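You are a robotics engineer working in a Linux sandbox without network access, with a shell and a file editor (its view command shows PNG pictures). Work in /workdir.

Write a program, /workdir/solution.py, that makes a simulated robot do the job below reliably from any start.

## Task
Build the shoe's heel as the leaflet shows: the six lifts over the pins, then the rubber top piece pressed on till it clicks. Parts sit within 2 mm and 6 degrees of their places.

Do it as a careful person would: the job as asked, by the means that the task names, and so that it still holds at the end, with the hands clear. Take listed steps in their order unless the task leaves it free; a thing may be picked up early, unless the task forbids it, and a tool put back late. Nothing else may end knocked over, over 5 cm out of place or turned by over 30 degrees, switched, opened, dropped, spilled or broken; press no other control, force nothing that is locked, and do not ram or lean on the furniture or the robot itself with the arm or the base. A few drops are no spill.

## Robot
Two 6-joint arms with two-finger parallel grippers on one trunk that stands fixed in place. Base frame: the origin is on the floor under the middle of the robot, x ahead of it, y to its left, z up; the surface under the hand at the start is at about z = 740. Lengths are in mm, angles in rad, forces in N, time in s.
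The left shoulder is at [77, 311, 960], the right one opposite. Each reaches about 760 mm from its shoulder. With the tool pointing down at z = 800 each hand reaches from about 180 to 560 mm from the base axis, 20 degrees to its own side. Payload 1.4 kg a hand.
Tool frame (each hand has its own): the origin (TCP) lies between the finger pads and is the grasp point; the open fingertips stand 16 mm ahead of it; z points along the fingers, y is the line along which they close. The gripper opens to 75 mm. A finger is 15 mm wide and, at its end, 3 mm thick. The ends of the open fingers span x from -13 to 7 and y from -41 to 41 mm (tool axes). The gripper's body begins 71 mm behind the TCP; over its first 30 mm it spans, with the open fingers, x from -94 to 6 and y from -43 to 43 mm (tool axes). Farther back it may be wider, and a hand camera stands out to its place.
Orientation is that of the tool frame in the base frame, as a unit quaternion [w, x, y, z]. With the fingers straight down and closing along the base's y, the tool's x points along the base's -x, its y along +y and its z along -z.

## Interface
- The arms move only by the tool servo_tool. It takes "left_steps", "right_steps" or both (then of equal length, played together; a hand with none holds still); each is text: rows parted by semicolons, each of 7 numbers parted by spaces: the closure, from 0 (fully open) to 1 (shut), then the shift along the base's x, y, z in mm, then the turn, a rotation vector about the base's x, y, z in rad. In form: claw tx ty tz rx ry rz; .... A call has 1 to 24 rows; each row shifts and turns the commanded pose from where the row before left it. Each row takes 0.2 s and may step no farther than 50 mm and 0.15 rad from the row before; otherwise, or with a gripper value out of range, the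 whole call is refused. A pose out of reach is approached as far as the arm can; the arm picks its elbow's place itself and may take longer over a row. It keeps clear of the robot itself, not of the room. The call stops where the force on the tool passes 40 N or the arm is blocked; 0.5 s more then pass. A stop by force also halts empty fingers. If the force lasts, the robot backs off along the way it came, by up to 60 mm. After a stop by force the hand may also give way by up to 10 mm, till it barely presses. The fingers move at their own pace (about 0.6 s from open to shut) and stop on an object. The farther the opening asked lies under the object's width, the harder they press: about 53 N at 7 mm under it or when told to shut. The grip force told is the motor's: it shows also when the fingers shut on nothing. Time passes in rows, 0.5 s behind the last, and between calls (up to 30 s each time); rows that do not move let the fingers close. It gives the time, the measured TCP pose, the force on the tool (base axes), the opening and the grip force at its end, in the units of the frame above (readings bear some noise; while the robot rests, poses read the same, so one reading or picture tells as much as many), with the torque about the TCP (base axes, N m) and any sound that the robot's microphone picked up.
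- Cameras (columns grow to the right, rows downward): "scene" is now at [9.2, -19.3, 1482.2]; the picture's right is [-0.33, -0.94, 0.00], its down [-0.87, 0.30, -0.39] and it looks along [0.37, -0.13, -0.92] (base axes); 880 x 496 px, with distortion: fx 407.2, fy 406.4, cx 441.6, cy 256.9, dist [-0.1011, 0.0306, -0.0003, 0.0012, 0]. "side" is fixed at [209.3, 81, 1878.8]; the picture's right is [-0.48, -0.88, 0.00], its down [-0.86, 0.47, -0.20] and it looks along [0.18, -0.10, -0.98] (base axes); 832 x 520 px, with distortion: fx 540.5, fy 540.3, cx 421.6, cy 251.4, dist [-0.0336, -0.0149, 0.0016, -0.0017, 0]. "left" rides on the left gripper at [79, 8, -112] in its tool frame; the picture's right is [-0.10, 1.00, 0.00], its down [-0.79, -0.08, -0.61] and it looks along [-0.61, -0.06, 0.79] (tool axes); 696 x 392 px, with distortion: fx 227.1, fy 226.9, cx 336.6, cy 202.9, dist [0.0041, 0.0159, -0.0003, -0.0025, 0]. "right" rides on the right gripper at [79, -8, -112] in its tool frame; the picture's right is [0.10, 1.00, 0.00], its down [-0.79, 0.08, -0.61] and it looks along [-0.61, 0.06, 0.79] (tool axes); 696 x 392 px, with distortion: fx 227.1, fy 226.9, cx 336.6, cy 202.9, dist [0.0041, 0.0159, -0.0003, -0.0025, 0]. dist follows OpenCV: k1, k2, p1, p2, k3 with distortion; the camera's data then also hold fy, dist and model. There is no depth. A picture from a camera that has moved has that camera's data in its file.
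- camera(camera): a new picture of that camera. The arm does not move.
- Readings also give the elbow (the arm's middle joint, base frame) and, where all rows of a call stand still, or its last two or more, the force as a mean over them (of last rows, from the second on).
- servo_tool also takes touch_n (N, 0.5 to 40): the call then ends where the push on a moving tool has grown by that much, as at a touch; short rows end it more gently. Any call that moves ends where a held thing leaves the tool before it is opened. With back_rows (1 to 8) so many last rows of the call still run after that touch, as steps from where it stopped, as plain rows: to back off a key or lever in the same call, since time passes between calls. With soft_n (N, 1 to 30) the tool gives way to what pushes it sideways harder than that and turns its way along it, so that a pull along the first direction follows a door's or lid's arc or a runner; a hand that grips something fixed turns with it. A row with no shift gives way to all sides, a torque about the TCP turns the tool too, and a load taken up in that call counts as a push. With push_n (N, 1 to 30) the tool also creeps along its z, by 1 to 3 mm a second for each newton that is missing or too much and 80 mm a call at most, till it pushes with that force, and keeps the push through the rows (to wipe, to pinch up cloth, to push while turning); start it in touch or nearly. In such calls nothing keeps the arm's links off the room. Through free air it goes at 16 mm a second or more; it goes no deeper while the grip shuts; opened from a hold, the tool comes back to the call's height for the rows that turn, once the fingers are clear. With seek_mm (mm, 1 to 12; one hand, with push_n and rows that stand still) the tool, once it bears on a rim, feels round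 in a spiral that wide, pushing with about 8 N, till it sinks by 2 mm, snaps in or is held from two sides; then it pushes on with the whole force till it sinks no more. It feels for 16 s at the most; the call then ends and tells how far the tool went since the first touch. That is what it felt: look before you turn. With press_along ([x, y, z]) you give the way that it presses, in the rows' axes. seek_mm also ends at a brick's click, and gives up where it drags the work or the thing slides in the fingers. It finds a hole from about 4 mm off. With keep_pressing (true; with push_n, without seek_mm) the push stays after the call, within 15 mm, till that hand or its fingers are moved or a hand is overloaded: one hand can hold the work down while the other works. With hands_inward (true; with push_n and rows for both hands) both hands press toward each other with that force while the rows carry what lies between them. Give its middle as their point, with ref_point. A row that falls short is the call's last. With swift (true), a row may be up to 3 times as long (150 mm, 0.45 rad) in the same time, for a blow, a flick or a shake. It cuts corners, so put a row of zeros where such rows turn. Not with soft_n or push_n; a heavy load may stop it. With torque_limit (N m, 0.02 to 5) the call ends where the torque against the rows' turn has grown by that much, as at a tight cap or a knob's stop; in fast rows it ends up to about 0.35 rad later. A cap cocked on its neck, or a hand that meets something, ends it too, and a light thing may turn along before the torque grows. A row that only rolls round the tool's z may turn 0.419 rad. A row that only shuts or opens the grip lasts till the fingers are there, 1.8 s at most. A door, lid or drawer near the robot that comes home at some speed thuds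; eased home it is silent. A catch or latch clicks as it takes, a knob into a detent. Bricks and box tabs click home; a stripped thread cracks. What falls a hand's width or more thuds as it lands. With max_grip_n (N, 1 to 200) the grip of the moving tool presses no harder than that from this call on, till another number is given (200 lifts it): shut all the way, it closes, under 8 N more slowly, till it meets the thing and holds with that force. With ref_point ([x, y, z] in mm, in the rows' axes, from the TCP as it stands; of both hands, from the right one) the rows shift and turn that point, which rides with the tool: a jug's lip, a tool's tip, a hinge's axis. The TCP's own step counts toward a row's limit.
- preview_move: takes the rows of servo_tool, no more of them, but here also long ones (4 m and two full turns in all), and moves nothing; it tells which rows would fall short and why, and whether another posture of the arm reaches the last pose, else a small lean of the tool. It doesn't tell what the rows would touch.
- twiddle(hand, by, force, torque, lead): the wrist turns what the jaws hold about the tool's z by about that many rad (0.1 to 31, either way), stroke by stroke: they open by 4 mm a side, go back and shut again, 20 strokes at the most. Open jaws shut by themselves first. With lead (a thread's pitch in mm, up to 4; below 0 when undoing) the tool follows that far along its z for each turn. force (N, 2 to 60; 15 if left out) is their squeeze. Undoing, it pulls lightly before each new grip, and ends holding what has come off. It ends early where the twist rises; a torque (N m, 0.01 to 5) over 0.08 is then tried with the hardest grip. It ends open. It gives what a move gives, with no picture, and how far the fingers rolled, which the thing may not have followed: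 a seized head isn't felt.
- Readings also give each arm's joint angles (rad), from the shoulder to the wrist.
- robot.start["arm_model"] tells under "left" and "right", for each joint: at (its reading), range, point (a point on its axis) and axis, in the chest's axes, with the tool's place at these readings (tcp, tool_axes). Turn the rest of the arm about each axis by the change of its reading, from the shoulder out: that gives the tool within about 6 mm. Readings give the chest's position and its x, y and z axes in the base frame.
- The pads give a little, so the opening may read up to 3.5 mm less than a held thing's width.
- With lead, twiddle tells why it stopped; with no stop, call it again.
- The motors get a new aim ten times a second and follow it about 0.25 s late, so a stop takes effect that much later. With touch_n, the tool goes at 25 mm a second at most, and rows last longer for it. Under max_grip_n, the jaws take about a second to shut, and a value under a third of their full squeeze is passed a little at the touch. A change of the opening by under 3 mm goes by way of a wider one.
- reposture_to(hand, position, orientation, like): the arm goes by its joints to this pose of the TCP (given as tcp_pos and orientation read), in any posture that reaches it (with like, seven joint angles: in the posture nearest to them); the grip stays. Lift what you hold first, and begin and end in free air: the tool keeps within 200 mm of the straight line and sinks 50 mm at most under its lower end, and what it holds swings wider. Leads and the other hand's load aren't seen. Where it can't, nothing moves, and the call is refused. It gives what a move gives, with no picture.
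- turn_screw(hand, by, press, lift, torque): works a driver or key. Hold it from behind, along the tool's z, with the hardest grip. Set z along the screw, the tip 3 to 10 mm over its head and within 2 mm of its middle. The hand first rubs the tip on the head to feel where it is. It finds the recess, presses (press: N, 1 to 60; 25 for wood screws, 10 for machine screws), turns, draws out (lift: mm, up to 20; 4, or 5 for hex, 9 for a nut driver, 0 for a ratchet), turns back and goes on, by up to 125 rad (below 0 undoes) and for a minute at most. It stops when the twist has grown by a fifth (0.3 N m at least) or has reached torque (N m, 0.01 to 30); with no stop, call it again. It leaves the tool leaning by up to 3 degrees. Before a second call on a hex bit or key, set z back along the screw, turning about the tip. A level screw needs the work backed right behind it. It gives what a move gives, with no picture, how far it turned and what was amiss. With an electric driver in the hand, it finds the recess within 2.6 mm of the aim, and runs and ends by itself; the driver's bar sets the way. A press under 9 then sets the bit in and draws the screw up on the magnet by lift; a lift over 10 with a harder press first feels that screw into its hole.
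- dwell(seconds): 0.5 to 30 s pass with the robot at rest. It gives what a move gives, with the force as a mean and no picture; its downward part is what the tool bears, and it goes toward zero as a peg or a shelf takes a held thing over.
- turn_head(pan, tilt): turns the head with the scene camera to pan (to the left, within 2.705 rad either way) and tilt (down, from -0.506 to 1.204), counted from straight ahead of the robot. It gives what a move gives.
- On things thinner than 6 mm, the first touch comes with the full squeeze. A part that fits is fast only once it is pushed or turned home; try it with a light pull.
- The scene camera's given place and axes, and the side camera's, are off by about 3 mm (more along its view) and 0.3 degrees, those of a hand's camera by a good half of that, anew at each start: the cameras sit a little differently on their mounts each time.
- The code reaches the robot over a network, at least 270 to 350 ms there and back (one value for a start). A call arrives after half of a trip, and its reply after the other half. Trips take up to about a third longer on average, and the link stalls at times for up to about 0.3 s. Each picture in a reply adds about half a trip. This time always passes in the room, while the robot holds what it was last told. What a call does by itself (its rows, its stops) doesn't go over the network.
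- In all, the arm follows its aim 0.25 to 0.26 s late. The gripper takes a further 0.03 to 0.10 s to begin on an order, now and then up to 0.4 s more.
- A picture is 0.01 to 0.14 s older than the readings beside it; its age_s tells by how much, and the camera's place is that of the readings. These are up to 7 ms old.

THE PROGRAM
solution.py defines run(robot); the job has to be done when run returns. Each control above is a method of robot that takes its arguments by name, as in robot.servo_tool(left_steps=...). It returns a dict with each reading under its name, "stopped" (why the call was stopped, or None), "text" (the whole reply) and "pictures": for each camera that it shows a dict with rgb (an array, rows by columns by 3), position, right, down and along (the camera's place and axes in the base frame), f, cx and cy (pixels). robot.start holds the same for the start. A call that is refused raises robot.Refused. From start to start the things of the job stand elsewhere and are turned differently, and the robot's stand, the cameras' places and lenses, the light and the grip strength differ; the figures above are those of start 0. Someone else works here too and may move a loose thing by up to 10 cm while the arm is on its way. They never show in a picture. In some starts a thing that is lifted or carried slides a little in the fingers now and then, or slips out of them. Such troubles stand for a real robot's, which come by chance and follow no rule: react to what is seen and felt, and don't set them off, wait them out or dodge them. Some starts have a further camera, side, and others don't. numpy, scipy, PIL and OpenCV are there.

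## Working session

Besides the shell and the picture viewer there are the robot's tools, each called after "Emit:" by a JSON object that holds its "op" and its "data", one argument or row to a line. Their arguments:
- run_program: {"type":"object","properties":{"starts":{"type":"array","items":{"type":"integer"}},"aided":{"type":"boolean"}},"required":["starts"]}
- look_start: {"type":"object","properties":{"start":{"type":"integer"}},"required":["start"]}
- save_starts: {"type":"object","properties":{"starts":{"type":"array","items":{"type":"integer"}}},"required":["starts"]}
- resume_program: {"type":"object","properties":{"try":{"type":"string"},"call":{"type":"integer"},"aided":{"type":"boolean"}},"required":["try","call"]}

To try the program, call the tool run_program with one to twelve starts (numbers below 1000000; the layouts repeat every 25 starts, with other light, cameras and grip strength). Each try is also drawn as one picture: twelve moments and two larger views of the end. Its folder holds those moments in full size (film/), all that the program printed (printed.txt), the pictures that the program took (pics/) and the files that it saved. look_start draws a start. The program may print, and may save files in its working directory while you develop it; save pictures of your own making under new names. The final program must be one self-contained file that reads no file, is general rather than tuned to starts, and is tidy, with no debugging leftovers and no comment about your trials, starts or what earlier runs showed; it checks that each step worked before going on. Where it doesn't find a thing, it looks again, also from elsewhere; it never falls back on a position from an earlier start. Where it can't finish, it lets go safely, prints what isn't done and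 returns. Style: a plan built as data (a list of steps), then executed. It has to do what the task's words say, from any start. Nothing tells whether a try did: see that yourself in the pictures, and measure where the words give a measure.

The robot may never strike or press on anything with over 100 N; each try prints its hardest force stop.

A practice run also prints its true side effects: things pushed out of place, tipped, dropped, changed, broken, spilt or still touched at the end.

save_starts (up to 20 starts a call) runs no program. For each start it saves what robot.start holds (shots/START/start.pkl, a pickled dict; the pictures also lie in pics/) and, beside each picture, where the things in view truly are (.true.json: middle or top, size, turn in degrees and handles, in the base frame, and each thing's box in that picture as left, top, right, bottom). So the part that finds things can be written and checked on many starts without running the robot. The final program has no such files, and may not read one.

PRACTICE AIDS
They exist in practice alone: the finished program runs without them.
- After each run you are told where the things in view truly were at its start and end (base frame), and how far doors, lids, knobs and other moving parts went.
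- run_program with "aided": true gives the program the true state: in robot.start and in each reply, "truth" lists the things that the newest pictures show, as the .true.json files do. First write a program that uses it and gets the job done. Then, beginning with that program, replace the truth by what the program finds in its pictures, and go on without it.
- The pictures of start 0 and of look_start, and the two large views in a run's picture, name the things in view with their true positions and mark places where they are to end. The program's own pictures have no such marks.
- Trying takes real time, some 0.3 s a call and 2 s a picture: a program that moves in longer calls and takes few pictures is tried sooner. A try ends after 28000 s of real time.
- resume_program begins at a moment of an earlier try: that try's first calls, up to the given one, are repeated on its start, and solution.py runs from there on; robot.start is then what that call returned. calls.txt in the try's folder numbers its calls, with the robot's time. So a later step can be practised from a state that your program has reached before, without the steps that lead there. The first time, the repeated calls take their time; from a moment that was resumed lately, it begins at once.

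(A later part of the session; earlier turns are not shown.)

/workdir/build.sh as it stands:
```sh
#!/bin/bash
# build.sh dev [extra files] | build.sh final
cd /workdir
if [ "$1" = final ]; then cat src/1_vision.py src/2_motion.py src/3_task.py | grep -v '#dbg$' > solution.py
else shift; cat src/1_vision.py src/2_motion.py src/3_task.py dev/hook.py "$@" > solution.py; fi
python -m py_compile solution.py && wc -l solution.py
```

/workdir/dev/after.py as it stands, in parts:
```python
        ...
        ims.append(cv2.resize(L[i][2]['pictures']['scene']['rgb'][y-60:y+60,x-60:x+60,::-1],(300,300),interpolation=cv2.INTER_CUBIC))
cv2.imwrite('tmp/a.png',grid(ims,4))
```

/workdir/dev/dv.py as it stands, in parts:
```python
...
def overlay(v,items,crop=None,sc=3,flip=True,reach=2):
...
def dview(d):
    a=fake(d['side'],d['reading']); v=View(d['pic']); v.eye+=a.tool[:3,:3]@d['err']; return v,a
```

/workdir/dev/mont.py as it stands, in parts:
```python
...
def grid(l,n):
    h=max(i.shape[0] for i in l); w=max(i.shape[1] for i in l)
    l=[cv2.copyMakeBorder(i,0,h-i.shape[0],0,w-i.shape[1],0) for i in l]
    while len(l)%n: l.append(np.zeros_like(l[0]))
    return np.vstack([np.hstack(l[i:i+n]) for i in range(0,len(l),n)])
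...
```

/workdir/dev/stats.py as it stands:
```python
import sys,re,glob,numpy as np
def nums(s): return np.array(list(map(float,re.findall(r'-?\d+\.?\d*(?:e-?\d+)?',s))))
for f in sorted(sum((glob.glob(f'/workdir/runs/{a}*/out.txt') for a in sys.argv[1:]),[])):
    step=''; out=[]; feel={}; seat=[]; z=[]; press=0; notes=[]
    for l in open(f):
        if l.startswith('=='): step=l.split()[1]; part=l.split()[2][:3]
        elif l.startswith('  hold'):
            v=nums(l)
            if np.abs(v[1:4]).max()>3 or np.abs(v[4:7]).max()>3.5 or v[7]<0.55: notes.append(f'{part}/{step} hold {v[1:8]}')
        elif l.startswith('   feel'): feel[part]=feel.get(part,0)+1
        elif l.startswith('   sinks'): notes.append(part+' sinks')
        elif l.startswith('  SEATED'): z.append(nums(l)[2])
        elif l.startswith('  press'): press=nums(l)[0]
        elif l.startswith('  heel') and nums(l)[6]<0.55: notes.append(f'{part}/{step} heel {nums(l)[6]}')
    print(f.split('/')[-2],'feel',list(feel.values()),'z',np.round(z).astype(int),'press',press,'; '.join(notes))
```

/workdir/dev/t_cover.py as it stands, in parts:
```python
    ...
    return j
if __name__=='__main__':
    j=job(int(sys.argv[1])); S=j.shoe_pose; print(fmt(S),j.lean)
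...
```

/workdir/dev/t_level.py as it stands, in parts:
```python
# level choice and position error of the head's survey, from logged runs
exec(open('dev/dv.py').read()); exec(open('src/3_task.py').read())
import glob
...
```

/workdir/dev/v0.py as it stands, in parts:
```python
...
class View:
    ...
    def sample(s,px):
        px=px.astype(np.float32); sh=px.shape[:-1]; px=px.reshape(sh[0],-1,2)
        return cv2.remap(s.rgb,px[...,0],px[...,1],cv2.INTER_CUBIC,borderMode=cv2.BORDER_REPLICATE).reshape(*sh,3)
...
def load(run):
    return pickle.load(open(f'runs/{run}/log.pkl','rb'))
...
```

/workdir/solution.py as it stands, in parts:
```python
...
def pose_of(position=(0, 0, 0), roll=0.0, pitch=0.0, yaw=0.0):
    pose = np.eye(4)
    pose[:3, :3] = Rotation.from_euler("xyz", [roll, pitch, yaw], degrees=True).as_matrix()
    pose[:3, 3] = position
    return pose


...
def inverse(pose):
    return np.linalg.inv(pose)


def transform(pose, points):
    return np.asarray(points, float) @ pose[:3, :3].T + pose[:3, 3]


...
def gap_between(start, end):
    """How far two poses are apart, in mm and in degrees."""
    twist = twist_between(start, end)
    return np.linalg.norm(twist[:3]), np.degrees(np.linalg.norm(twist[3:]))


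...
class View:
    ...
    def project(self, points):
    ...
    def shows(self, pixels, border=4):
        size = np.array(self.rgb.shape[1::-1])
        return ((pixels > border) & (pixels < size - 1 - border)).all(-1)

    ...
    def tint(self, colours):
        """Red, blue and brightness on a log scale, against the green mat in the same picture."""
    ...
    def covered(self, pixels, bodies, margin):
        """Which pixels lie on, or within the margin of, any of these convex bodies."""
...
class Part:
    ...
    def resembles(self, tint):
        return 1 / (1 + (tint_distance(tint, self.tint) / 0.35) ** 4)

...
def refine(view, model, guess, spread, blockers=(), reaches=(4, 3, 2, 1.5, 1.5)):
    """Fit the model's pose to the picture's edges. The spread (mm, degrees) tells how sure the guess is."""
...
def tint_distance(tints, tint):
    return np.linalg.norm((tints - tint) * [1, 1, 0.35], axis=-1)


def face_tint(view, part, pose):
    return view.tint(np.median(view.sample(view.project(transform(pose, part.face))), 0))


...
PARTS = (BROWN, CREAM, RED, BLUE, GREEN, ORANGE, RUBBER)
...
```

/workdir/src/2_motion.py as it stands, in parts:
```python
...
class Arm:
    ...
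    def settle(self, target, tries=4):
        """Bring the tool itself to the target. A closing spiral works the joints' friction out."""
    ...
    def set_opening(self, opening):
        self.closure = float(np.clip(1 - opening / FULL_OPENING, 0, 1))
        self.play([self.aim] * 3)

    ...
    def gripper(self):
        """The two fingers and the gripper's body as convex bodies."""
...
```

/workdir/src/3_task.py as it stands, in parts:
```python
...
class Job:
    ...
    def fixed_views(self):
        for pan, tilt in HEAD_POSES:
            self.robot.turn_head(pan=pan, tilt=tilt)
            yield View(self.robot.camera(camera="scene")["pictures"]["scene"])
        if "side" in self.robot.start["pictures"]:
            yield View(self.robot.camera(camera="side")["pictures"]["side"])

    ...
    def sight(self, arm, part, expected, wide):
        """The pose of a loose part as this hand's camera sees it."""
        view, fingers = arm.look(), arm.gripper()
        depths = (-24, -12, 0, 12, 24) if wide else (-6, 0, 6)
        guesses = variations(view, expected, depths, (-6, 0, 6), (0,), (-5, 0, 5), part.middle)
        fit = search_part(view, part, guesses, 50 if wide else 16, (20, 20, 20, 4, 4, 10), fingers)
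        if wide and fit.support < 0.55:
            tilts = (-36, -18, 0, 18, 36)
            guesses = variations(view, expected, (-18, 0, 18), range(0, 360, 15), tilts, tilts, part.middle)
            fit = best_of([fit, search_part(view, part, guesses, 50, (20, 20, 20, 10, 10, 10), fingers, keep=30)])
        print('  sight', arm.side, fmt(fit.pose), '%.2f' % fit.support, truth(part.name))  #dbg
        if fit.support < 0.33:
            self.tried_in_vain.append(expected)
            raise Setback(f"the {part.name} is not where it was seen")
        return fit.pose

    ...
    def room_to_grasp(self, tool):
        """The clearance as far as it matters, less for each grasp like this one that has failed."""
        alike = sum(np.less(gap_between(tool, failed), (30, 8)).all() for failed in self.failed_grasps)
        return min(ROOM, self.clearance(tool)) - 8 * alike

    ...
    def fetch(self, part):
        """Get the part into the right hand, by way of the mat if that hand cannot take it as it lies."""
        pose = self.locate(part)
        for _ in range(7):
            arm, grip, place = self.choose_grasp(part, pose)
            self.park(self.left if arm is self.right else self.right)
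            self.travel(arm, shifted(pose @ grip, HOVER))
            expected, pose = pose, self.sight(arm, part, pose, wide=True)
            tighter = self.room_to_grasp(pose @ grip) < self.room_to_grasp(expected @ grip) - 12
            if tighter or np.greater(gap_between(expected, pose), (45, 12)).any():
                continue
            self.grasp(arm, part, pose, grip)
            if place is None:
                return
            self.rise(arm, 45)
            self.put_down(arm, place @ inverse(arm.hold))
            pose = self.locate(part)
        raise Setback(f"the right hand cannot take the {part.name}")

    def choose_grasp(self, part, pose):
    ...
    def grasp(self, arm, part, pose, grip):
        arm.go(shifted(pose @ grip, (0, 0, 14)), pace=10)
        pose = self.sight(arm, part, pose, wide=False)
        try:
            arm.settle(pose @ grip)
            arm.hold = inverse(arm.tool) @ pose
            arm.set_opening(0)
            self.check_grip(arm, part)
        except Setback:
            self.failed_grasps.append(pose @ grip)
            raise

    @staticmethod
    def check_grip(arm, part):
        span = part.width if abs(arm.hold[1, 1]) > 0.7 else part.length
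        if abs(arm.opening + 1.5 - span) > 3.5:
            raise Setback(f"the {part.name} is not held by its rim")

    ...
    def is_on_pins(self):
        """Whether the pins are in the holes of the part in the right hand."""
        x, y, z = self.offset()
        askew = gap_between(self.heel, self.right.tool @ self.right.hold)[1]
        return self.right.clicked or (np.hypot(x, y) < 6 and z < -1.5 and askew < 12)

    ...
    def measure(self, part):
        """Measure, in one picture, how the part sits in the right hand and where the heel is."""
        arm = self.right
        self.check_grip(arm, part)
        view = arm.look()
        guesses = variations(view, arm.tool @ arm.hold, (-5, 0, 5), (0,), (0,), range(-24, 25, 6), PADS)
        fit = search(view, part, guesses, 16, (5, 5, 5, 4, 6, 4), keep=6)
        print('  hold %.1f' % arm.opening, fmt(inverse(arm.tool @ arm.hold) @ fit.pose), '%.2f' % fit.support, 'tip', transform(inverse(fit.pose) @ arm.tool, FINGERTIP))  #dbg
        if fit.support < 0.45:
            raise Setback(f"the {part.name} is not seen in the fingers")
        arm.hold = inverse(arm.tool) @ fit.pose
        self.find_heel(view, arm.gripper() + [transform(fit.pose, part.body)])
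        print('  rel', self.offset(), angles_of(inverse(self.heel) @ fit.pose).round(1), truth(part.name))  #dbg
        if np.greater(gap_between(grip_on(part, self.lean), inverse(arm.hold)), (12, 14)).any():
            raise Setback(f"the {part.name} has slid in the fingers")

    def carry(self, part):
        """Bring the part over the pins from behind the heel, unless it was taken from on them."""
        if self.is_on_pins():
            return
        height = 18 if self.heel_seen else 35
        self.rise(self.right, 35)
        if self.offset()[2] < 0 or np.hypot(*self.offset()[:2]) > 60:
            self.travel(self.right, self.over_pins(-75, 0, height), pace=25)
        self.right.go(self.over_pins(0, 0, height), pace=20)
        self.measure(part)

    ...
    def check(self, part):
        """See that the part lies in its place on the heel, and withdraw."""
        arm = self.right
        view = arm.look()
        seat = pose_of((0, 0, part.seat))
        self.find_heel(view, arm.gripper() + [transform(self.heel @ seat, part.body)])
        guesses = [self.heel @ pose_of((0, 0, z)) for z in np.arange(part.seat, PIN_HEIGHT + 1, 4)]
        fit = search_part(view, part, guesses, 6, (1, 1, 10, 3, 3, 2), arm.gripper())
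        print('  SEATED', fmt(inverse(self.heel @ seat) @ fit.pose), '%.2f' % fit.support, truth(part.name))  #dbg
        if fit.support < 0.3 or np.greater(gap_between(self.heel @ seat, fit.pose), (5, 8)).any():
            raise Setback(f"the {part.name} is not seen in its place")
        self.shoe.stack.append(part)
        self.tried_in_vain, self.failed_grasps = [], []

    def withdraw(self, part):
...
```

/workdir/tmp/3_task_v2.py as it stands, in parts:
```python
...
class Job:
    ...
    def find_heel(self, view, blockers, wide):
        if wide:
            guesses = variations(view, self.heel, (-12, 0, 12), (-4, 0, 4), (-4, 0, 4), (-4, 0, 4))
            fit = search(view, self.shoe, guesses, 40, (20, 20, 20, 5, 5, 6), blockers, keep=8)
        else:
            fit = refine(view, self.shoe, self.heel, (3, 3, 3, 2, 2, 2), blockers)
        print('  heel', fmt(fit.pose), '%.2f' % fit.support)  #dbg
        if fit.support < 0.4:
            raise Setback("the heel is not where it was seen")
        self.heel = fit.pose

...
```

```bash
cd /workdir; export OMP_NUM_THREADS=1 OPENBLAS_NUM_THREADS=1; cat > dev/margins.py <<'E'
import sys,re,glob,numpy as np,collections
np.set_printoptions(precision=2,suppress=True,linewidth=170)
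def nums(s): return np.array(list(map(float,re.findall(r'-?\d+\.?\d*(?:e-?\d+)?',s))))
D=collections.defaultdict(list)
for f in sorted(sum((glob.glob(f'/workdir/runs/{a}*/out.txt') for a in sys.argv[1:]),[])):
    L=open(f).read().split('\n')
    for i,l in enumerate(L):
        if l.startswith('=='): step=l.split()[1]; part=l.split()[2][:3]
        if i+1<len(L) and L[i+1].startswith('Setback'): continue
        tag=f.split('/')[-2][:3]+'_'+f.split('start')[1].split('/')[0]+':'+str(i+1)
        if l.startswith('  sight'): D['sight '+part].append((nums(l)[6],tag))
        elif l.startswith('  hold'): D['hold '+part].append((nums(l)[7],tag))
        elif l.startswith('  heel'): D['heel '+step].append((nums(l)[6],tag))
        elif l.startswith('  SEATED'): v=nums(l); D['seated '+part].append((v[6],tag)); D['seat gap'].append((-np.linalg.norm(v[:3]),tag)); D['seat turn'].append((-np.linalg.norm(v[3:6]),tag))
        elif l.startswith('locate'): D['locate '+part].append((nums(l)[6],tag))
        elif l.startswith('shoe'): D['shoe'].append((nums(l)[6],tag))
        elif l.startswith('mount'): D['mount'].append((nums(l)[3],tag))
for k in sorted(D):
    v=sorted(D[k]); print('%-12s n=%3d med %.2f low'%(k,len(v),np.median([a for a,_ in v])),*['%.2f %s'%a for a in v[:4]])
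E
python dev/margins.py 017 018 019
python - <<'E'
import pickle
L=pickle.load(open('runs/018_start112/log.pkl','rb'))
for i in (66,67,68,84,85,86,103,104,105):
    n,k,r=L[i]; print(i,n,r.get('t'),r.get('right_tcp_pos'),r.get('right_gripper_width'),r.get('right_grasp_force'),r.get('stopped'))
E
```

```text
heel carry   n=230 med 0.70 low 0.55 017_3002:229 0.55 018_3:298 0.56 017_3002:124 0.56 017_3002:191
heel check   n=227 med 0.76 low 0.63 017_3002:250 0.64 017_3002:207 0.65 018_3:314 0.66 018_112:236
heel press   n= 32 med 0.65 low 0.56 017_3002:243 0.61 018_109:254 0.61 018_3:378 0.61 019_108:256
heel seat    n=196 med 0.70 low 0.55 017_3002:203 0.55 018_3:310 0.56 018_3:240 0.57 019_108:141
heel thread  n=230 med 0.71 low 0.55 018_3:184 0.55 018_3:303 0.56 017_3002:196 0.57 017_3002:129
hold blu     n= 96 med 0.80 low 0.67 017_3002:137 0.68 017_4003:137 0.69 017_6005:131 0.69 018_114:146
hold bro     n=100 med 0.78 low 0.66 018_112:26 0.66 018_3:36 0.68 017_3002:28 0.68 017_6005:26
hold cre     n= 99 med 0.79 low 0.71 017_3002:52 0.73 018_109:78 0.73 019_114:57 0.73 019_711:53
hold gre     n= 99 med 0.71 low 0.59 017_3002:166 0.59 018_112:201 0.60 017_3002:173 0.61 018_113:182
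hold ora     n= 96 med 0.84 low 0.74 017_3002:202 0.76 017_6005:199 0.76 018_107:224 0.76 019_711:203
hold red     n= 99 med 0.83 low 0.68 017_3002:96 0.68 017_6005:94 0.72 018_109:107 0.72 018_112:121
hold rub     n= 99 med 0.80 low 0.67 017_3002:233 0.69 017_6005:238 0.71 017_12011:235 0.71 017_3002:242
locate blu   n= 81 med 0.79 low 0.68 018_113:110 0.69 017_4003:112 0.70 017_5004:109 0.70 018_114:112
locate bro   n= 77 med 0.00 low 0.00 018_105:102 0.00 018_105:103 0.00 018_105:104 0.00 018_105:105
locate cre   n= 90 med 0.88 low 0.62 017_11010:64 0.62 017_9008:60 0.85 018_104:44 0.86 017_10009:52
locate gre   n=100 med 0.73 low 0.00 018_3:228 0.49 019_114:180 0.49 019_114:181 0.49 019_114:182
locate ora   n= 33 med 0.70 low 0.65 019_301:204 0.66 017_12011:180 0.66 017_6005:180 0.67 019_402:214
locate red   n= 34 med 0.73 low 0.67 017_2001:70 0.67 019_301:85 0.68 018_112:101 0.70 017_4003:83
locate rub   n= 78 med 0.89 low 0.54 018_3:353 0.55 018_3:345 0.76 017_2001:197 0.78 017_2001:203
mount        n= 68 med 0.82 low 0.73 017_11010:3 0.73 019_108:3 0.74 017_4003:3 0.74 018_109:3
seat gap     n=227 med -1.05 low -2.83 017_3002:34 -2.62 019_503:195 -2.54 018_109:189 -2.38 018_114:31
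seat turn    n=227 med -0.58 low -2.89 019_610:32 -2.12 018_109:39 -2.00 017_2001:163 -1.85 019_907:203
seated blu   n= 32 med 0.62 low 0.45 017_3002:143 0.49 017_9008:153 0.55 017_4003:143 0.55 019_108:146
seated bro   n= 33 med 0.55 low 0.46 017_3002:34 0.46 018_109:39 0.48 019_610:32 0.49 017_6005:32
seated cre   n= 33 med 0.63 low 0.47 018_108:77 0.50 019_805:86 0.54 019_907:79 0.56 017_9008:85
seated gre   n= 32 med 0.56 low 0.42 017_3002:179 0.47 017_4003:182 0.47 018_109:189 0.49 018_114:202
seated ora   n= 32 med 0.80 low 0.61 018_112:237 0.72 018_109:220 0.74 018_113:227 0.75 018_114:232
seated red   n= 33 med 0.60 low 0.50 019_108:102 0.51 019_805:117 0.53 017_3002:102 0.54 018_115:108
seated rub   n= 32 med 0.81 low 0.51 017_6005:246 0.53 019_805:282 0.58 017_4003:252 0.58 019_503:273
shoe         n=265 med 0.85 low 0.72 017_11010:164 0.72 018_112:99 0.75 017_5004:211 0.76 017_1000:138
sight blu    n=163 med 0.81 low 0.54 017_3002:118 0.55 019_114:119 0.60 018_107:130 0.60 018_114:130
sight bro    n= 71 med 0.77 low 0.56 018_3:29 0.62 019_114:10 0.63 018_3:26 0.64 017_3002:10
sight cre    n=178 med 0.78 low 0.55 018_107:52 0.56 017_3002:48 0.57 019_114:53 0.58 017_5004:50
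sight gre    n=161 med 0.73 low 0.37 017_1000:149 0.40 018_109:165 0.40 018_109:166 0.49 018_107:168
sight ora    n= 66 med 0.83 low 0.65 018_112:214 0.67 018_112:213 0.70 019_114:220 0.71 018_109:195
sight red    n= 68 med 0.79 low 0.55 018_108:84 0.61 017_4003:85 0.63 017_3002:79 0.64 019_610:78
sight rub    n=155 med 0.88 low 0.50 017_3002:224 0.51 018_3:358 0.57 018_113:244 0.64 018_107:253
66 servo_tool 133.1 [419.9, 79.5, 763.8] 74.6 0.0 None
67 servo_tool 134.8 [419.8, 77.8, 764.4] 54.5 53.0 None
68 servo_tool 137.4 [418.7, 77.3, 794.4] 0.0 40.4 stopped in row 4 (right hand): the held thing left the tool; the commanded pose is now the measured one
84 servo_tool 173.0 [415.2, 77.3, 763.9] 74.9 0.1 None
85 servo_tool 174.6 [415.2, 77.2, 764.2] 54.5 52.9 None
86 servo_tool 177.2 [413.6, 75.9, 792.6] 0.0 40.9 stopped in row 4 (right hand): the held thing left the tool; the commanded pose is now the measured one
103 servo_tool 216.5 [421.3, 78.2, 764.8] 74.9 0.1 None
104 servo_tool 218.1 [421.0, 78.1, 764.4] 54.5 52.7 None
105 servo_tool 219.8 [416.9, 73.4, 788.4] 54.5 53.0 None
```

```bash
cd /workdir; export OMP_NUM_THREADS=1 OPENBLAS_NUM_THREADS=1; cat > dev/t_sight.py <<'E'
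# the terms of the logged sightings' scores: python dev/t_sight.py PART RUN...
exec(open('dev/dv.py').read())
import re,glob
def nums(s): return np.array(list(map(float,re.findall(r'-?\d+\.?\d*(?:e-?\d+)?',s))))
def cases(name,runs):
    part=next(p for p in PARTS if p.name.startswith(name))
    for f in sorted(sum((glob.glob(f'runs/{a}*/out.txt') for a in runs),[])):
        L=None; lines=open(f).read().split('\n'); err={}
        for i,l in enumerate(lines):
            if l.startswith('mount'): err[l.split()[1]]=nums(l)[:3]
            if l.startswith('=='): call=int(l.split()[-1]); mine=l.split()[2].startswith(name)
            if l.startswith('  sight') and mine:
                L=L or pickle.load(open(f.replace('out.txt','log.pkl'),'rb')); side=l.split()[1]
                call=next(c for c in range(call+1,len(L)) if L[c][0]=='camera' and L[c][1]['camera']==side)
                if lines[i+1].startswith('Setback'): continue
                rd=next(L[c][2] for c in range(call,-1,-1) if side+'_tcp_pos' in L[c][2])
                v,a=dview(dict(side=side,reading=rd,pic=L[call][2]['pictures'][side],err=err[side])); n=nums(l)
                yield f.split('/')[1]+':%d'%call,part,v,a,pose_of(n[:3],*n[3:6]),n[6]
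def terms(v,a,part,P):
    B=a.gripper(); fit=refine(v,part,P,(1,1,1,1,1,1),B,(1.5,)); face=face_tint(v,part,P)
    border=v.project(transform(P,part.border)); seen=v.shows(border)&~v.covered(border,B,0.0)
    even=np.mean(seen/(1+(tint_distance(v.tint(v.sample(border)),face)/0.22)**4))
    return fit.support,seen.mean(),even,part.resembles(face),face
if __name__=='__main__':
    C=sorted(cases(sys.argv[1],sys.argv[2:]),key=lambda c:c[-1])[:8]; ims=[]
    for tag,part,v,a,P,s in C:
        print(tag,a.side,s,'edge %.2f seen %.2f even %.2f res %.2f'%terms(v,a,part,P)[:4],terms(v,a,part,P)[4],P[:3,3])
        x,y=v.project(P[:3,3]).astype(int); ims.append(overlay(v,[(part,P,a.gripper())],(x-60,max(0,y-60),x+60,max(0,y-60)+120),sc=3)[::1])
    cv2.imwrite('tmp/a.png',grid(ims,4))
E
python dev/t_sight.py gre 017 018 019
```

```text
017_start1000:189 right 0.37 edge 0.44 seen 1.00 even 0.92 res 1.00 [-0.07 -0.16 -0.33] [343.11  19.85 744.12]
018_start109:221 right 0.4 edge 0.40 seen 1.00 even 1.00 res 1.00 [-0.09 -0.15 -0.39] [406.31  53.96 744.09]
018_start109:223 right 0.4 edge 0.41 seen 1.00 even 0.99 res 0.99 [-0.09 -0.18 -0.52] [404.85  53.68 744.11]
018_start107:225 left 0.49 edge 0.49 seen 1.00 even 1.00 res 1.00 [-0.06 -0.14 -0.23] [317.71 -78.16 737.94]
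018_start107:227 left 0.49 edge 0.52 seen 1.00 even 0.97 res 1.00 [-0.1  -0.13 -0.27] [317.4  -77.01 739.28]
017_start10009:210 left 0.5 edge 0.50 seen 1.00 even 1.00 res 1.00 [-0.06 -0.1  -0.14] [307.43  79.64 736.37]
018_start112:232 right 0.51 edge 0.51 seen 1.00 even 1.00 res 1.00 [-0.08 -0.14 -0.22] [437.62  40.63 744.62]
018_start3:338 right 0.51 edge 0.73 seen 1.00 even 0.86 res 0.94 [-0.01 -0.17 -0.63] [492.88 -42.67 888.12]
```

View /workdir/tmp/a.png

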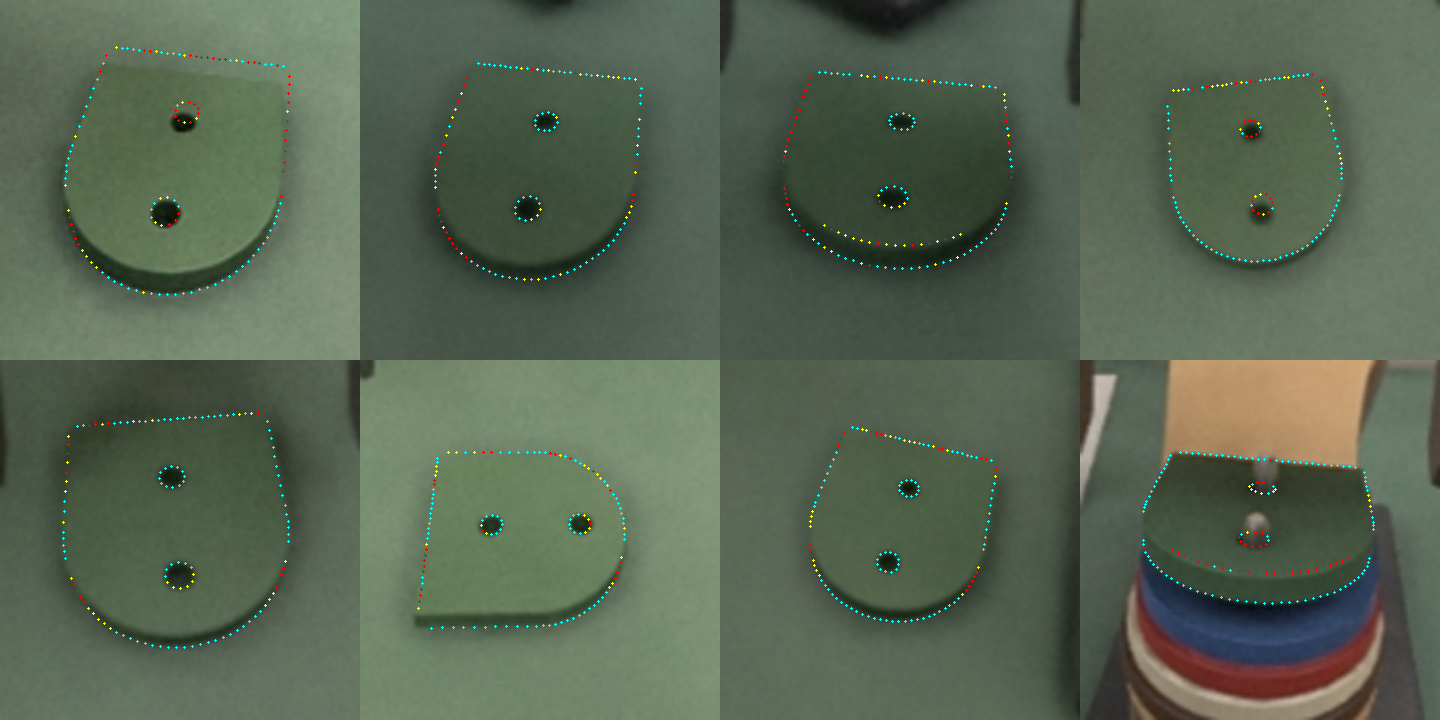

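```bash
cd /workdir; export OMP_NUM_THREADS=1 OPENBLAS_NUM_THREADS=1; for f in runs/01[5789]*/out.txt; do awk '/^==/{s=$2" "$3} /SOUND/{print s, $0}' $f; done | sort | uniq -c
python - <<'E'
p='src/3_task.py'; s=open(p).read()
def rep(a,b):
    global s
    assert s.count(a)==1,(s.count(a),a)
    s=s.replace(a,b)
rep('''            expected, pose = pose, self.sight(arm, part, pose, wide=True)
            tighter = self.room_to_grasp(pose @ grip) < self.room_to_grasp(expected @ grip) - 12
            if tighter or np.greater(gap_between(expected, pose), (45, 12)).any():
                continue
            self.grasp(arm, part, pose, grip)
            if place is None:
''','''            try:
                expected, pose = pose, self.sight(arm, part, pose, wide=True)
                tighter = self.room_to_grasp(pose @ grip) < self.room_to_grasp(expected @ grip) - 12
                if tighter or np.greater(gap_between(expected, pose), (45, 12)).any():
                    continue
                self.grasp(arm, part, pose, grip)
            except Setback:
                self.failed_grasps.append(pose @ grip)
                raise
            self.tried_in_vain, self.failed_grasps = [], []
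            if place is None:
''')
rep('''        try:
            arm.settle(pose @ grip)
            arm.hold = inverse(arm.tool) @ pose
            arm.set_opening(0)
            self.check_grip(arm, part)
        except Setback:
            self.failed_grasps.append(pose @ grip)
            raise
''','''        arm.settle(pose @ grip)
        arm.hold = inverse(arm.tool) @ pose
        arm.set_opening(0)
        self.check_grip(arm, part)
''')
rep('''        self.shoe.stack.append(part)
        self.tried_in_vain, self.failed_grasps = [], []
''','''        self.shoe.stack.append(part)
''')
rep("if fit.support < 0.33:","if fit.support < 0.25:")
rep("if fit.support < 0.45:","if fit.support < 0.4:")
rep("if fit.support < 0.3 or","if fit.support < 0.2 or")
rep("return self.right.clicked or (np.hypot(x, y) < 6 and z < -1.5 and askew < 12)","return np.hypot(x, y) < 6 and askew < 12 and (z < -1.5 or self.right.clicked)")
rep('''        height = 18 if self.heel_seen else 35
''','''        self.right.clicked = False
        height = 18 if self.heel_seen else 35
''')
open(p,'w').write(s)
E
```

```text
      1 carry blue    SOUND heard: thud
      1 carry cream    SOUND heard: thud
     30 press rubber    SOUND heard: snap
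     14 thread rubber    SOUND heard: snap
```

```bash
cd /workdir; ./build.sh final; python -m pyflakes solution.py 2>&1 | head; awk 'length>120{print FILENAME": "FNR": "length}' solution.py; grep -n "print\|#" solution.py | grep -v "^.*# ------" | cut -c1-150; python - <<'E'
import ast,re
src=open('/workdir/solution.py').read(); t=ast.parse(src)
names=[n.name for n in ast.walk(t) if isinstance(n,(ast.FunctionDef,ast.ClassDef))]+[x.id for n in ast.walk(t) if isinstance(n,ast.Assign) for tg in n.targets for x in ast.walk(tg) if isinstance(x,ast.Name)]+[x.attr for n in ast.walk(t) if isinstance(n,ast.Assign) for tg in n.targets for x in ast.walk(tg) if isinstance(x,ast.Attribute)]
print([n for n in set(names) if len(re.findall(r'\b'+n+r'\b',src))<2])
E
sed -n '/^# -* the job/,$p' solution.py | sed -n '120,420p'
```

```text
1105 solution.py
python3.13: No module named pyflakes
225:    # The sole's rim from the left of the shank round the heel to the right of the shank.
699:        self.shoe_pose = None     # as seen from the head
700:        self.heel = None          # the same frame, as last seen from the right hand
702:        self.lean = None          # the right hand's lean at the pins
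703:        self.bench = None         # the latest chart of the bench
704:        self.loose = {}           # the other loose parts' poses
705:        self.tried_in_vain = []   # poses at which the present part was expected, but not found
706:        self.failed_grasps = []   # tool poses at which it could not be gripped
708:    # Looking round
799:    # Moving about
833:    # Fetching a part
925:    # Working at the heel. Places are measured from the pins' tips, in level axes along the shoe.
1098:            print(f"Setback: {setback}")
1105:    print("Not done: " + ", ".join(part.name for part in missing) if missing else "The heel is built.")
[]
        return Fit(pose, fit.support)

    def sight(self, arm, part, expected, wide):
        """The pose of a loose part as this hand's camera sees it."""
        view, fingers = arm.look(), arm.gripper()
        depths = (-24, -12, 0, 12, 24) if wide else (-6, 0, 6)
        guesses = variations(view, expected, depths, (-6, 0, 6), (0,), (-5, 0, 5), part.middle)
        fit = search_part(view, part, guesses, 50 if wide else 16, (20, 20, 20, 4, 4, 10), fingers)
        if wide and fit.support < 0.55:
            tilts = (-36, -18, 0, 18, 36)
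            guesses = variations(view, expected, (-18, 0, 18), range(0, 360, 15), tilts, tilts, part.middle)
            fit = best_of([fit, search_part(view, part, guesses, 50, (20, 20, 20, 10, 10, 10), fingers, keep=30)])
        if fit.support < 0.25:
            self.tried_in_vain.append(expected)
            raise Setback(f"the {part.name} is not where it was seen")
        return fit.pose

    # Moving about

    def clearance(self, tool):
        """How far the open hand at this pose stays from the robot's platform, the shoe and the loose parts."""
        boxes = [(np.eye(4), *PLATFORM_BOX)] + [(self.shoe_pose, *box) for box in SHOE_BOXES]
        boxes += [(pose, part.body.min(0) - [0, 0, 20], part.body.max(0)) for part, pose in self.loose.items()]
        return min(box_distance(transform(inverse(pose) @ tool, HAND_POINTS), low, high).min()
                   for pose, low, high in boxes)

    def room_to_grasp(self, tool):
        """The clearance as far as it matters, less for each grasp like this one that has failed."""
        alike = sum(np.less(gap_between(tool, failed), (30, 8)).all() for failed in self.failed_grasps)
        return min(ROOM, self.clearance(tool)) - 8 * alike

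    @staticmethod
    def can_work_at(arm, tool):
        return arm.reaches(tool) and arm.reaches(shifted(tool, (0, 0, 35)))

    def travel(self, arm, target, pace=35.0):
        """Go to the target by the lowest way that keeps clear."""
        def raised(pose, level):
            return shifted(pose, (0, 0, max(0, level - pose[2, 3])))

        routes = [[target]]
        for level in SEAT_Z + np.array([0, 40, 80]):
            start, end = raised(arm.aim, level), raised(target, level)
            routes += [[*stops, target] for stops in ([start], [end], [start, end]) if all(map(arm.reaches, stops))]
        enough = min(22, self.clearance(arm.aim), self.clearance(target)) - 2
        arm.go(*max(routes, key=lambda route: min(enough, *map(self.clearance, arm.path(route, 15.0)))), pace=pace)

    def park(self, arm):
        if not arm.is_parked:
            self.travel(arm, arm.parked)

    # Fetching a part

    def fetch(self, part):
        """Get the part into the right hand, by way of the mat if that hand cannot take it as it lies."""
        pose = self.locate(part)
        for _ in range(7):
            arm, grip, place = self.choose_grasp(part, pose)
            self.park(self.left if arm is self.right else self.right)
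            self.travel(arm, shifted(pose @ grip, HOVER))
            try:
                expected, pose = pose, self.sight(arm, part, pose, wide=True)
                tighter = self.room_to_grasp(pose @ grip) < self.room_to_grasp(expected @ grip) - 12
                if tighter or np.greater(gap_between(expected, pose), (45, 12)).any():
                    continue
                self.grasp(arm, part, pose, grip)
            except Setback:
                self.failed_grasps.append(pose @ grip)
                raise
            self.tried_in_vain, self.failed_grasps = [], []
            if place is None:
                return
            self.rise(arm, 45)
            self.put_down(arm, place @ inverse(arm.hold))
            pose = self.locate(part)
        raise Setback(f"the right hand cannot take the {part.name}")

    def choose_grasp(self, part, pose):
        """The arm, the grip and, unless the part can go straight to the pins, a place for it on the mat."""
        options = []
        tilt = angles_of(pose)[1]
        grip = grip_on(part, self.lean + tilt * (abs(tilt) > 8))
        room = self.room_to_grasp(pose @ grip)
        if room > -ROOM and self.can_work_at(self.right, pose @ grip):
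            if room >= ROOM:
                return self.right, grip, None
            options.append((20 * (ROOM - room) - 100, self.right, grip, None))
        bare = self.relay_place()
        for arm, turn, lean in product((self.left, self.right), (0, 180, 90, -90), range(-20, 41, 10)):
            grip = grip_on(part, lean, turn)
            room = self.room_to_grasp(pose @ grip)
            if room < -ROOM or not self.can_work_at(arm, pose @ grip):
                continue
            for miss in sorted(range(-150, 151, 30), key=abs):
                place = bare @ pose_of(yaw=miss)
                if self.clearance(place @ grip) > 5 and self.can_work_at(arm, place @ grip):
                    cost = 20 * (ROOM - room) + abs(miss) + abs(lean - 20) + 15 * bool(turn % 180)
                    options.append((cost, arm, grip, place))
                    break
        if not options:
            raise Setback(f"the {part.name} is out of reach")
        return min(options, key=lambda option: option[0])[1:]

    def relay_place(self):
        """A bare patch of the mat, for a part that is turned like the shoe."""
        def clutter(spot):
            parts = sum(np.linalg.norm(pose[:3, 3] - spot) < 100 for pose in self.loose.values())
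            return parts + max(0.05, 1 - self.bench.mat_share(spot, 0, 60))
        return pose_of(min(RELAY_SPOTS, key=clutter), yaw=angles_of(self.shoe_pose)[2])

    def grasp(self, arm, part, pose, grip):
        arm.go(shifted(pose @ grip, (0, 0, 14)), pace=10)
        pose = self.sight(arm, part, pose, wide=False)
        arm.settle(pose @ grip)
        arm.hold = inverse(arm.tool) @ pose
        arm.set_opening(0)
        self.check_grip(arm, part)

    @staticmethod
    def check_grip(arm, part):
        span = part.width if abs(arm.hold[1, 1]) > 0.7 else part.length
        if abs(arm.opening + 1.5 - span) > 3.5:
            raise Setback(f"the {part.name} is not held by its rim")

    @staticmethod
    def rise(arm, height):
        arm.go(shifted(arm.aim, (0, 0, height)), pace=12)

    def put_down(self, arm, tool):
        self.travel(arm, shifted(tool, HOVER), pace=25)
        arm.go(shifted(tool, (0, 0, 14)), pace=12)
        if not arm.lower(40):
            raise Setback("the mat was not felt")
        self.let_go(arm, 50)
        self.park(arm)

    def let_go(self, arm, height):
        """Ease any push, open the fingers and rise."""
        arm.play(arm.path([shifted(arm.aim, (0, 0, arm.tool[2, 3] - arm.aim[2, 3] - 2))], 10.0))
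        arm.hold = None
        arm.set_opening(FULL_OPENING)
        self.rise(arm, height)

    # Working at the heel. Places are measured from the pins' tips, in level axes along the shoe.

    @property
    def tips(self):
        return pose_of(transform(self.heel, (0, 0, PIN_HEIGHT)), yaw=angles_of(self.heel)[2])

    def over_pins(self, x, y, z):
        """The right tool's pose that holds its part at this place, lying like the heel seat."""
        pose = self.heel.copy()
        pose[:3, 3] = transform(self.tips, (x, y, z))
        return pose @ inverse(self.right.hold)

    def offset(self):
        """The place of the part in the right hand."""
        return (inverse(self.tips) @ self.right.tool @ self.right.hold)[:3, 3]

    def is_on_pins(self):
        """Whether the pins are in the holes of the part in the right hand."""
        x, y, z = self.offset()
        askew = gap_between(self.heel, self.right.tool @ self.right.hold)[1]
        return np.hypot(x, y) < 6 and askew < 12 and (z < -1.5 or self.right.clicked)

    def find_heel(self, view, blockers):
        fit = refine(view, self.shoe, self.heel, (3, 3, 3, 2, 2, 2), blockers)
        if not self.heel_seen or fit.support < 0.5:
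            guesses = variations(view, self.heel, (-12, 0, 12), (-4, 0, 4), (-4, 0, 4), (-4, 0, 4))
            fit = best_of([fit, search(view, self.shoe, guesses, 40, (20, 20, 20, 5, 5, 6), blockers, keep=8)])
        self.heel_seen = fit.support > 0.4
        if not self.heel_seen:
            raise Setback("the heel is not where it was seen")
        self.heel = fit.pose

    def measure(self, part):
        """Measure, in one picture, how the part sits in the right hand and where the heel is."""
        arm = self.right
        self.check_grip(arm, part)
        view = arm.look()
        guesses = variations(view, arm.tool @ arm.hold, (-5, 0, 5), (0,), (0,), range(-24, 25, 6), PADS)
        fit = search(view, part, guesses, 16, (5, 5, 5, 4, 6, 4), keep=6)
        if fit.support < 0.4:
            raise Setback(f"the {part.name} is not seen in the fingers")
        arm.hold = inverse(arm.tool) @ fit.pose
        self.find_heel(view, arm.gripper() + [transform(fit.pose, part.body)])
        if np.greater(gap_between(grip_on(part, self.lean), inverse(arm.hold)), (12, 14)).any():
            raise Setback(f"the {part.name} has slid in the fingers")

    def carry(self, part):
        """Bring the part over the pins from behind the heel, unless it was taken from on them."""
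        if self.is_on_pins():
            return
        self.right.clicked = False
        height = 18 if self.heel_seen else 35
        self.rise(self.right, 35)
        if self.offset()[2] < 0 or np.hypot(*self.offset()[:2]) > 60:
            self.travel(self.right, self.over_pins(-75, 0, height), pace=25)
        self.right.go(self.over_pins(0, 0, height), pace=20)
        self.measure(part)

    def thread(self, part):
        """Set the part on the pins' tips and slide it to and fro until they enter its holes."""
        if self.is_on_pins():
            return
        for lanes in ((0, 0), (1, -1, 0)):
            self.right.settle(self.over_pins(0, 0, 6), tries=1)
            self.measure(part)
            if self.feel_for_holes(part, lanes):
                return
            self.right.go(shifted(self.right.tool, (0, 0, 8)), pace=5)
        raise Setback(f"the {part.name} does not go onto the pins")

    def feel_for_holes(self, part, lanes):
        arm = self.right
        x, y, level = part.bias, 0.0, 0.0
        arm.settle(self.over_pins(x, y, 4), tries=3)
        arm.play(circling([self.over_pins(x - 0.5, y, z) for z in np.linspace(3, -9, 17)], [2.0] * 8 + [3.0] * 8 + [0]))
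        way = -1 if self.offset()[0] > part.bias + 0.8 else 1
        for lane in lanes:
            for _ in range(16):
                at = self.offset()
                if abs(x - at[0]) > 9:
                    x, y = at[:2]
                    for push in (7, 11):
                        arm.sway(self.over_pins(x, y, at[2] - push), 2.5)
                if self.has_sunk(part):
                    return True
                if way * (at[0] - part.bias) > 3.5:
                    break
                if at[2] > level - 1.5:
                    x += 1.2 * way
                    y += 0.5 * (lane - at[1])
                level = at[2]
                arm.sway(self.over_pins(x, y, level - 7), 3.5)
            way = -way
        return self.has_sunk(part)

    def has_sunk(self, part):
        return self.right.clicked or self.offset()[2] < -min(5.0, 0.6 * part.depth)

    def seat(self, lift):
        """Guide the lift down the pins and let go of it."""
        arm = self.right
        self.measure(lift)
        if not self.is_on_pins():
            raise Setback(f"the {lift.name} is not on the pins")
        x, y, z = self.offset()
        arm.play(arm.path([self.over_pins(x, y, min(z - 2, 3 - lift.depth))], 3.0))
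        for _ in range(4):
            arm.sway(shifted(arm.aim, (0, 0, -5)), 2.5)
            if self.offset()[2] < 1.5 - lift.depth:
                break
        self.let_go(arm, 30)

    def press(self, top):
        """Push the top piece down until it clicks, and a little more."""
        arm = self.right
        self.measure(top)
        x, y, z = self.offset()
        for push in range(10, 60, 6):
            arm.play(arm.path([self.over_pins(x, y, z - push)], 4.0))
            if arm.clicked and push >= 22:
                return self.let_go(arm, 30)
        raise Setback(f"the {top.name} does not click")

    def check(self, part):
        """See that the part lies in its place on the heel, and withdraw."""
        arm = self.right
        view = arm.look()
        seat = pose_of((0, 0, part.seat))
        self.find_heel(view, arm.gripper() + [transform(self.heel @ seat, part.body)])
        guesses = [self.heel @ pose_of((0, 0, z)) for z in np.arange(part.seat, PIN_HEIGHT + 1, 4)]
        fit = search_part(view, part, guesses, 6, (1, 1, 10, 3, 3, 2), arm.gripper())
        if fit.support < 0.2 or np.greater(gap_between(self.heel @ seat, fit.pose), (5, 8)).any():
            raise Setback(f"the {part.name} is not seen in its place")
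        self.shoe.stack.append(part)

    def withdraw(self, part):
        self.right.go(self.tips @ pose_of((-40, 0, 40)) @ grip_on(part, self.lean))
        self.park(self.right)

    def free_hands(self, _):
        """Leave a held part on the pins if it is on them, else on the mat, and park the arms."""
        for arm in (self.right, self.left):
            if arm.is_parked:
                continue
            if arm.hold is None or arm.opening < 12 or (arm is self.right and self.is_on_pins()):
                self.let_go(arm, 45)
                self.park(arm)
            else:
                self.rise(arm, 45)
                self.put_down(arm, self.relay_place() @ grip_on(BROWN, self.lean))


Step = namedtuple("Step", "action part")


def make_plan():
    plan = [Step(Job.prepare, None)]
    for part in PARTS:
```

```bash
cd /workdir; python dev/stats.py 018 019 | cut -c1-330
```

```text
018_start104 feel [1, 1, 1, 1, 1, 1, 1] z [-1 -1 -1 -1 -1 -1 -1] press 22.0 cre/carry hold [-2.42  0.84  0.29 -0.3  -4.7   0.6   0.8 ]
018_start105 feel [] z [] press 0 
018_start106 feel [1, 1, 1, 1, 1, 1, 1] z [-1 -1 -1 -1 -2  0  1] press 22.0 
018_start107 feel [1, 1, 1, 1, 1, 1, 4] z [-1 -1 -1 -1 -1  0  0] press 22.0 
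018_start108 feel [1, 1, 1] z [ 0  0 -1] press 0 
018_start109 feel [6, 1, 1, 1, 1, 1, 1] z [ 1 -2 -1 -2 -2  0  0] press 22.0 cre/carry hold [-1.04  0.03 -1.02  0.1  -5.   -0.1   0.8 ]
018_start112 feel [1, 1, 2, 1, 1, 1, 1] z [-1 -1 -1 -2 -1 -1 -1] press 22.0 gre/seat hold [ 2.99  0.37  0.72 -0.9   4.9  -1.3   0.59]; rub/carry hold [ 3.06  0.94  0.07 -0.4  -1.3   0.3   0.81]
018_start113 feel [7, 1, 1, 1, 9, 5, 2] z [-1 -1 -1 -1 -1  0  0] press 22.0 gre sinks; gre/seat hold [ 3.2   0.39  1.17 -0.3   5.2  -0.4   0.61]
018_start114 feel [1, 1, 1, 1, 1, 2, 1] z [-1 -1 -1 -2 -2 -1  0] press 22.0 
018_start115 feel [1, 1, 1, 2, 1, 1, 5] z [-1  0 -1 -1 -1  0  1] press 22.0 
018_start2 feel [2, 6, 1, 1, 1, 1, 7] z [-1 -1 -1 -1 -1  0  0] press 22.0 
018_start3 feel [1, 1, 1, 1, 1, 2] z [-1 -1 -1 -1 -1 -1  0] press 22.0 cre/carry hold [-3.01 -0.11 -0.33 -0.1  -4.8  -0.3   0.8 ]; gre/seat hold [ -7.63  -0.58  -3.52   1.1  -13.8    2.7    0.61]
019_start108 feel [1, 1, 1, 1, 1, 1, 1] z [-1  0  0  0  0  0  1] press 22.0 rub/carry hold [ 3.05 -0.43 -1.26  0.1  -0.6  -0.6   0.84]
019_start114 feel [1, 1, 1, 1, 1, 1, 1] z [-1 -1 -1 -1 -2 -1 -1] press 22.0 blu/carry hold [ 3.14  0.98 -0.71 -0.5  -0.7  -0.9   0.8 ]; gre/seat hold [ 2.58  0.33  1.43  0.    5.2  -0.    0.64]
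019_start200 feel [1, 1, 1, 3, 1, 1, 1] z [-1 -1 -1 -1  0 -1  0] press 22.0 
019_start301 feel [1, 1, 1, 7, 1, 1, 1] z [-1 -1 -1  0 -1  0  1] press 22.0 
019_start402 feel [1, 1, 1, 1, 1, 1, 1] z [-1 -1 -1 -1 -1  0  0] press 22.0 
019_start503 feel [1, 1, 1, 1, 1, 1, 1] z [-1 -1 -1 -1 -2 -1 -1] press 22.0 cre/carry hold [-2.35  0.39 -0.67  0.1  -4.6   0.3   0.8 ]
019_start610 feel [1, 1, 1, 1, 1, 1, 1] z [ 1 -1 -1 -2 -2 -1  0] press 22.0 
019_start711 feel [4, 1, 1, 1, 2, 1, 1] z [-1  0 -1 -1 -1 -1  0] press 22.0 
019_start805 feel [1, 1, 2, 5, 1, 1, 1] z [-1  0 -1 -1 -1  0  1] press 22.0 
019_start907 feel [1, 1, 1, 1, 1, 1, 1] z [-1  0  0  0 -1  0  0] press 22.0 
```

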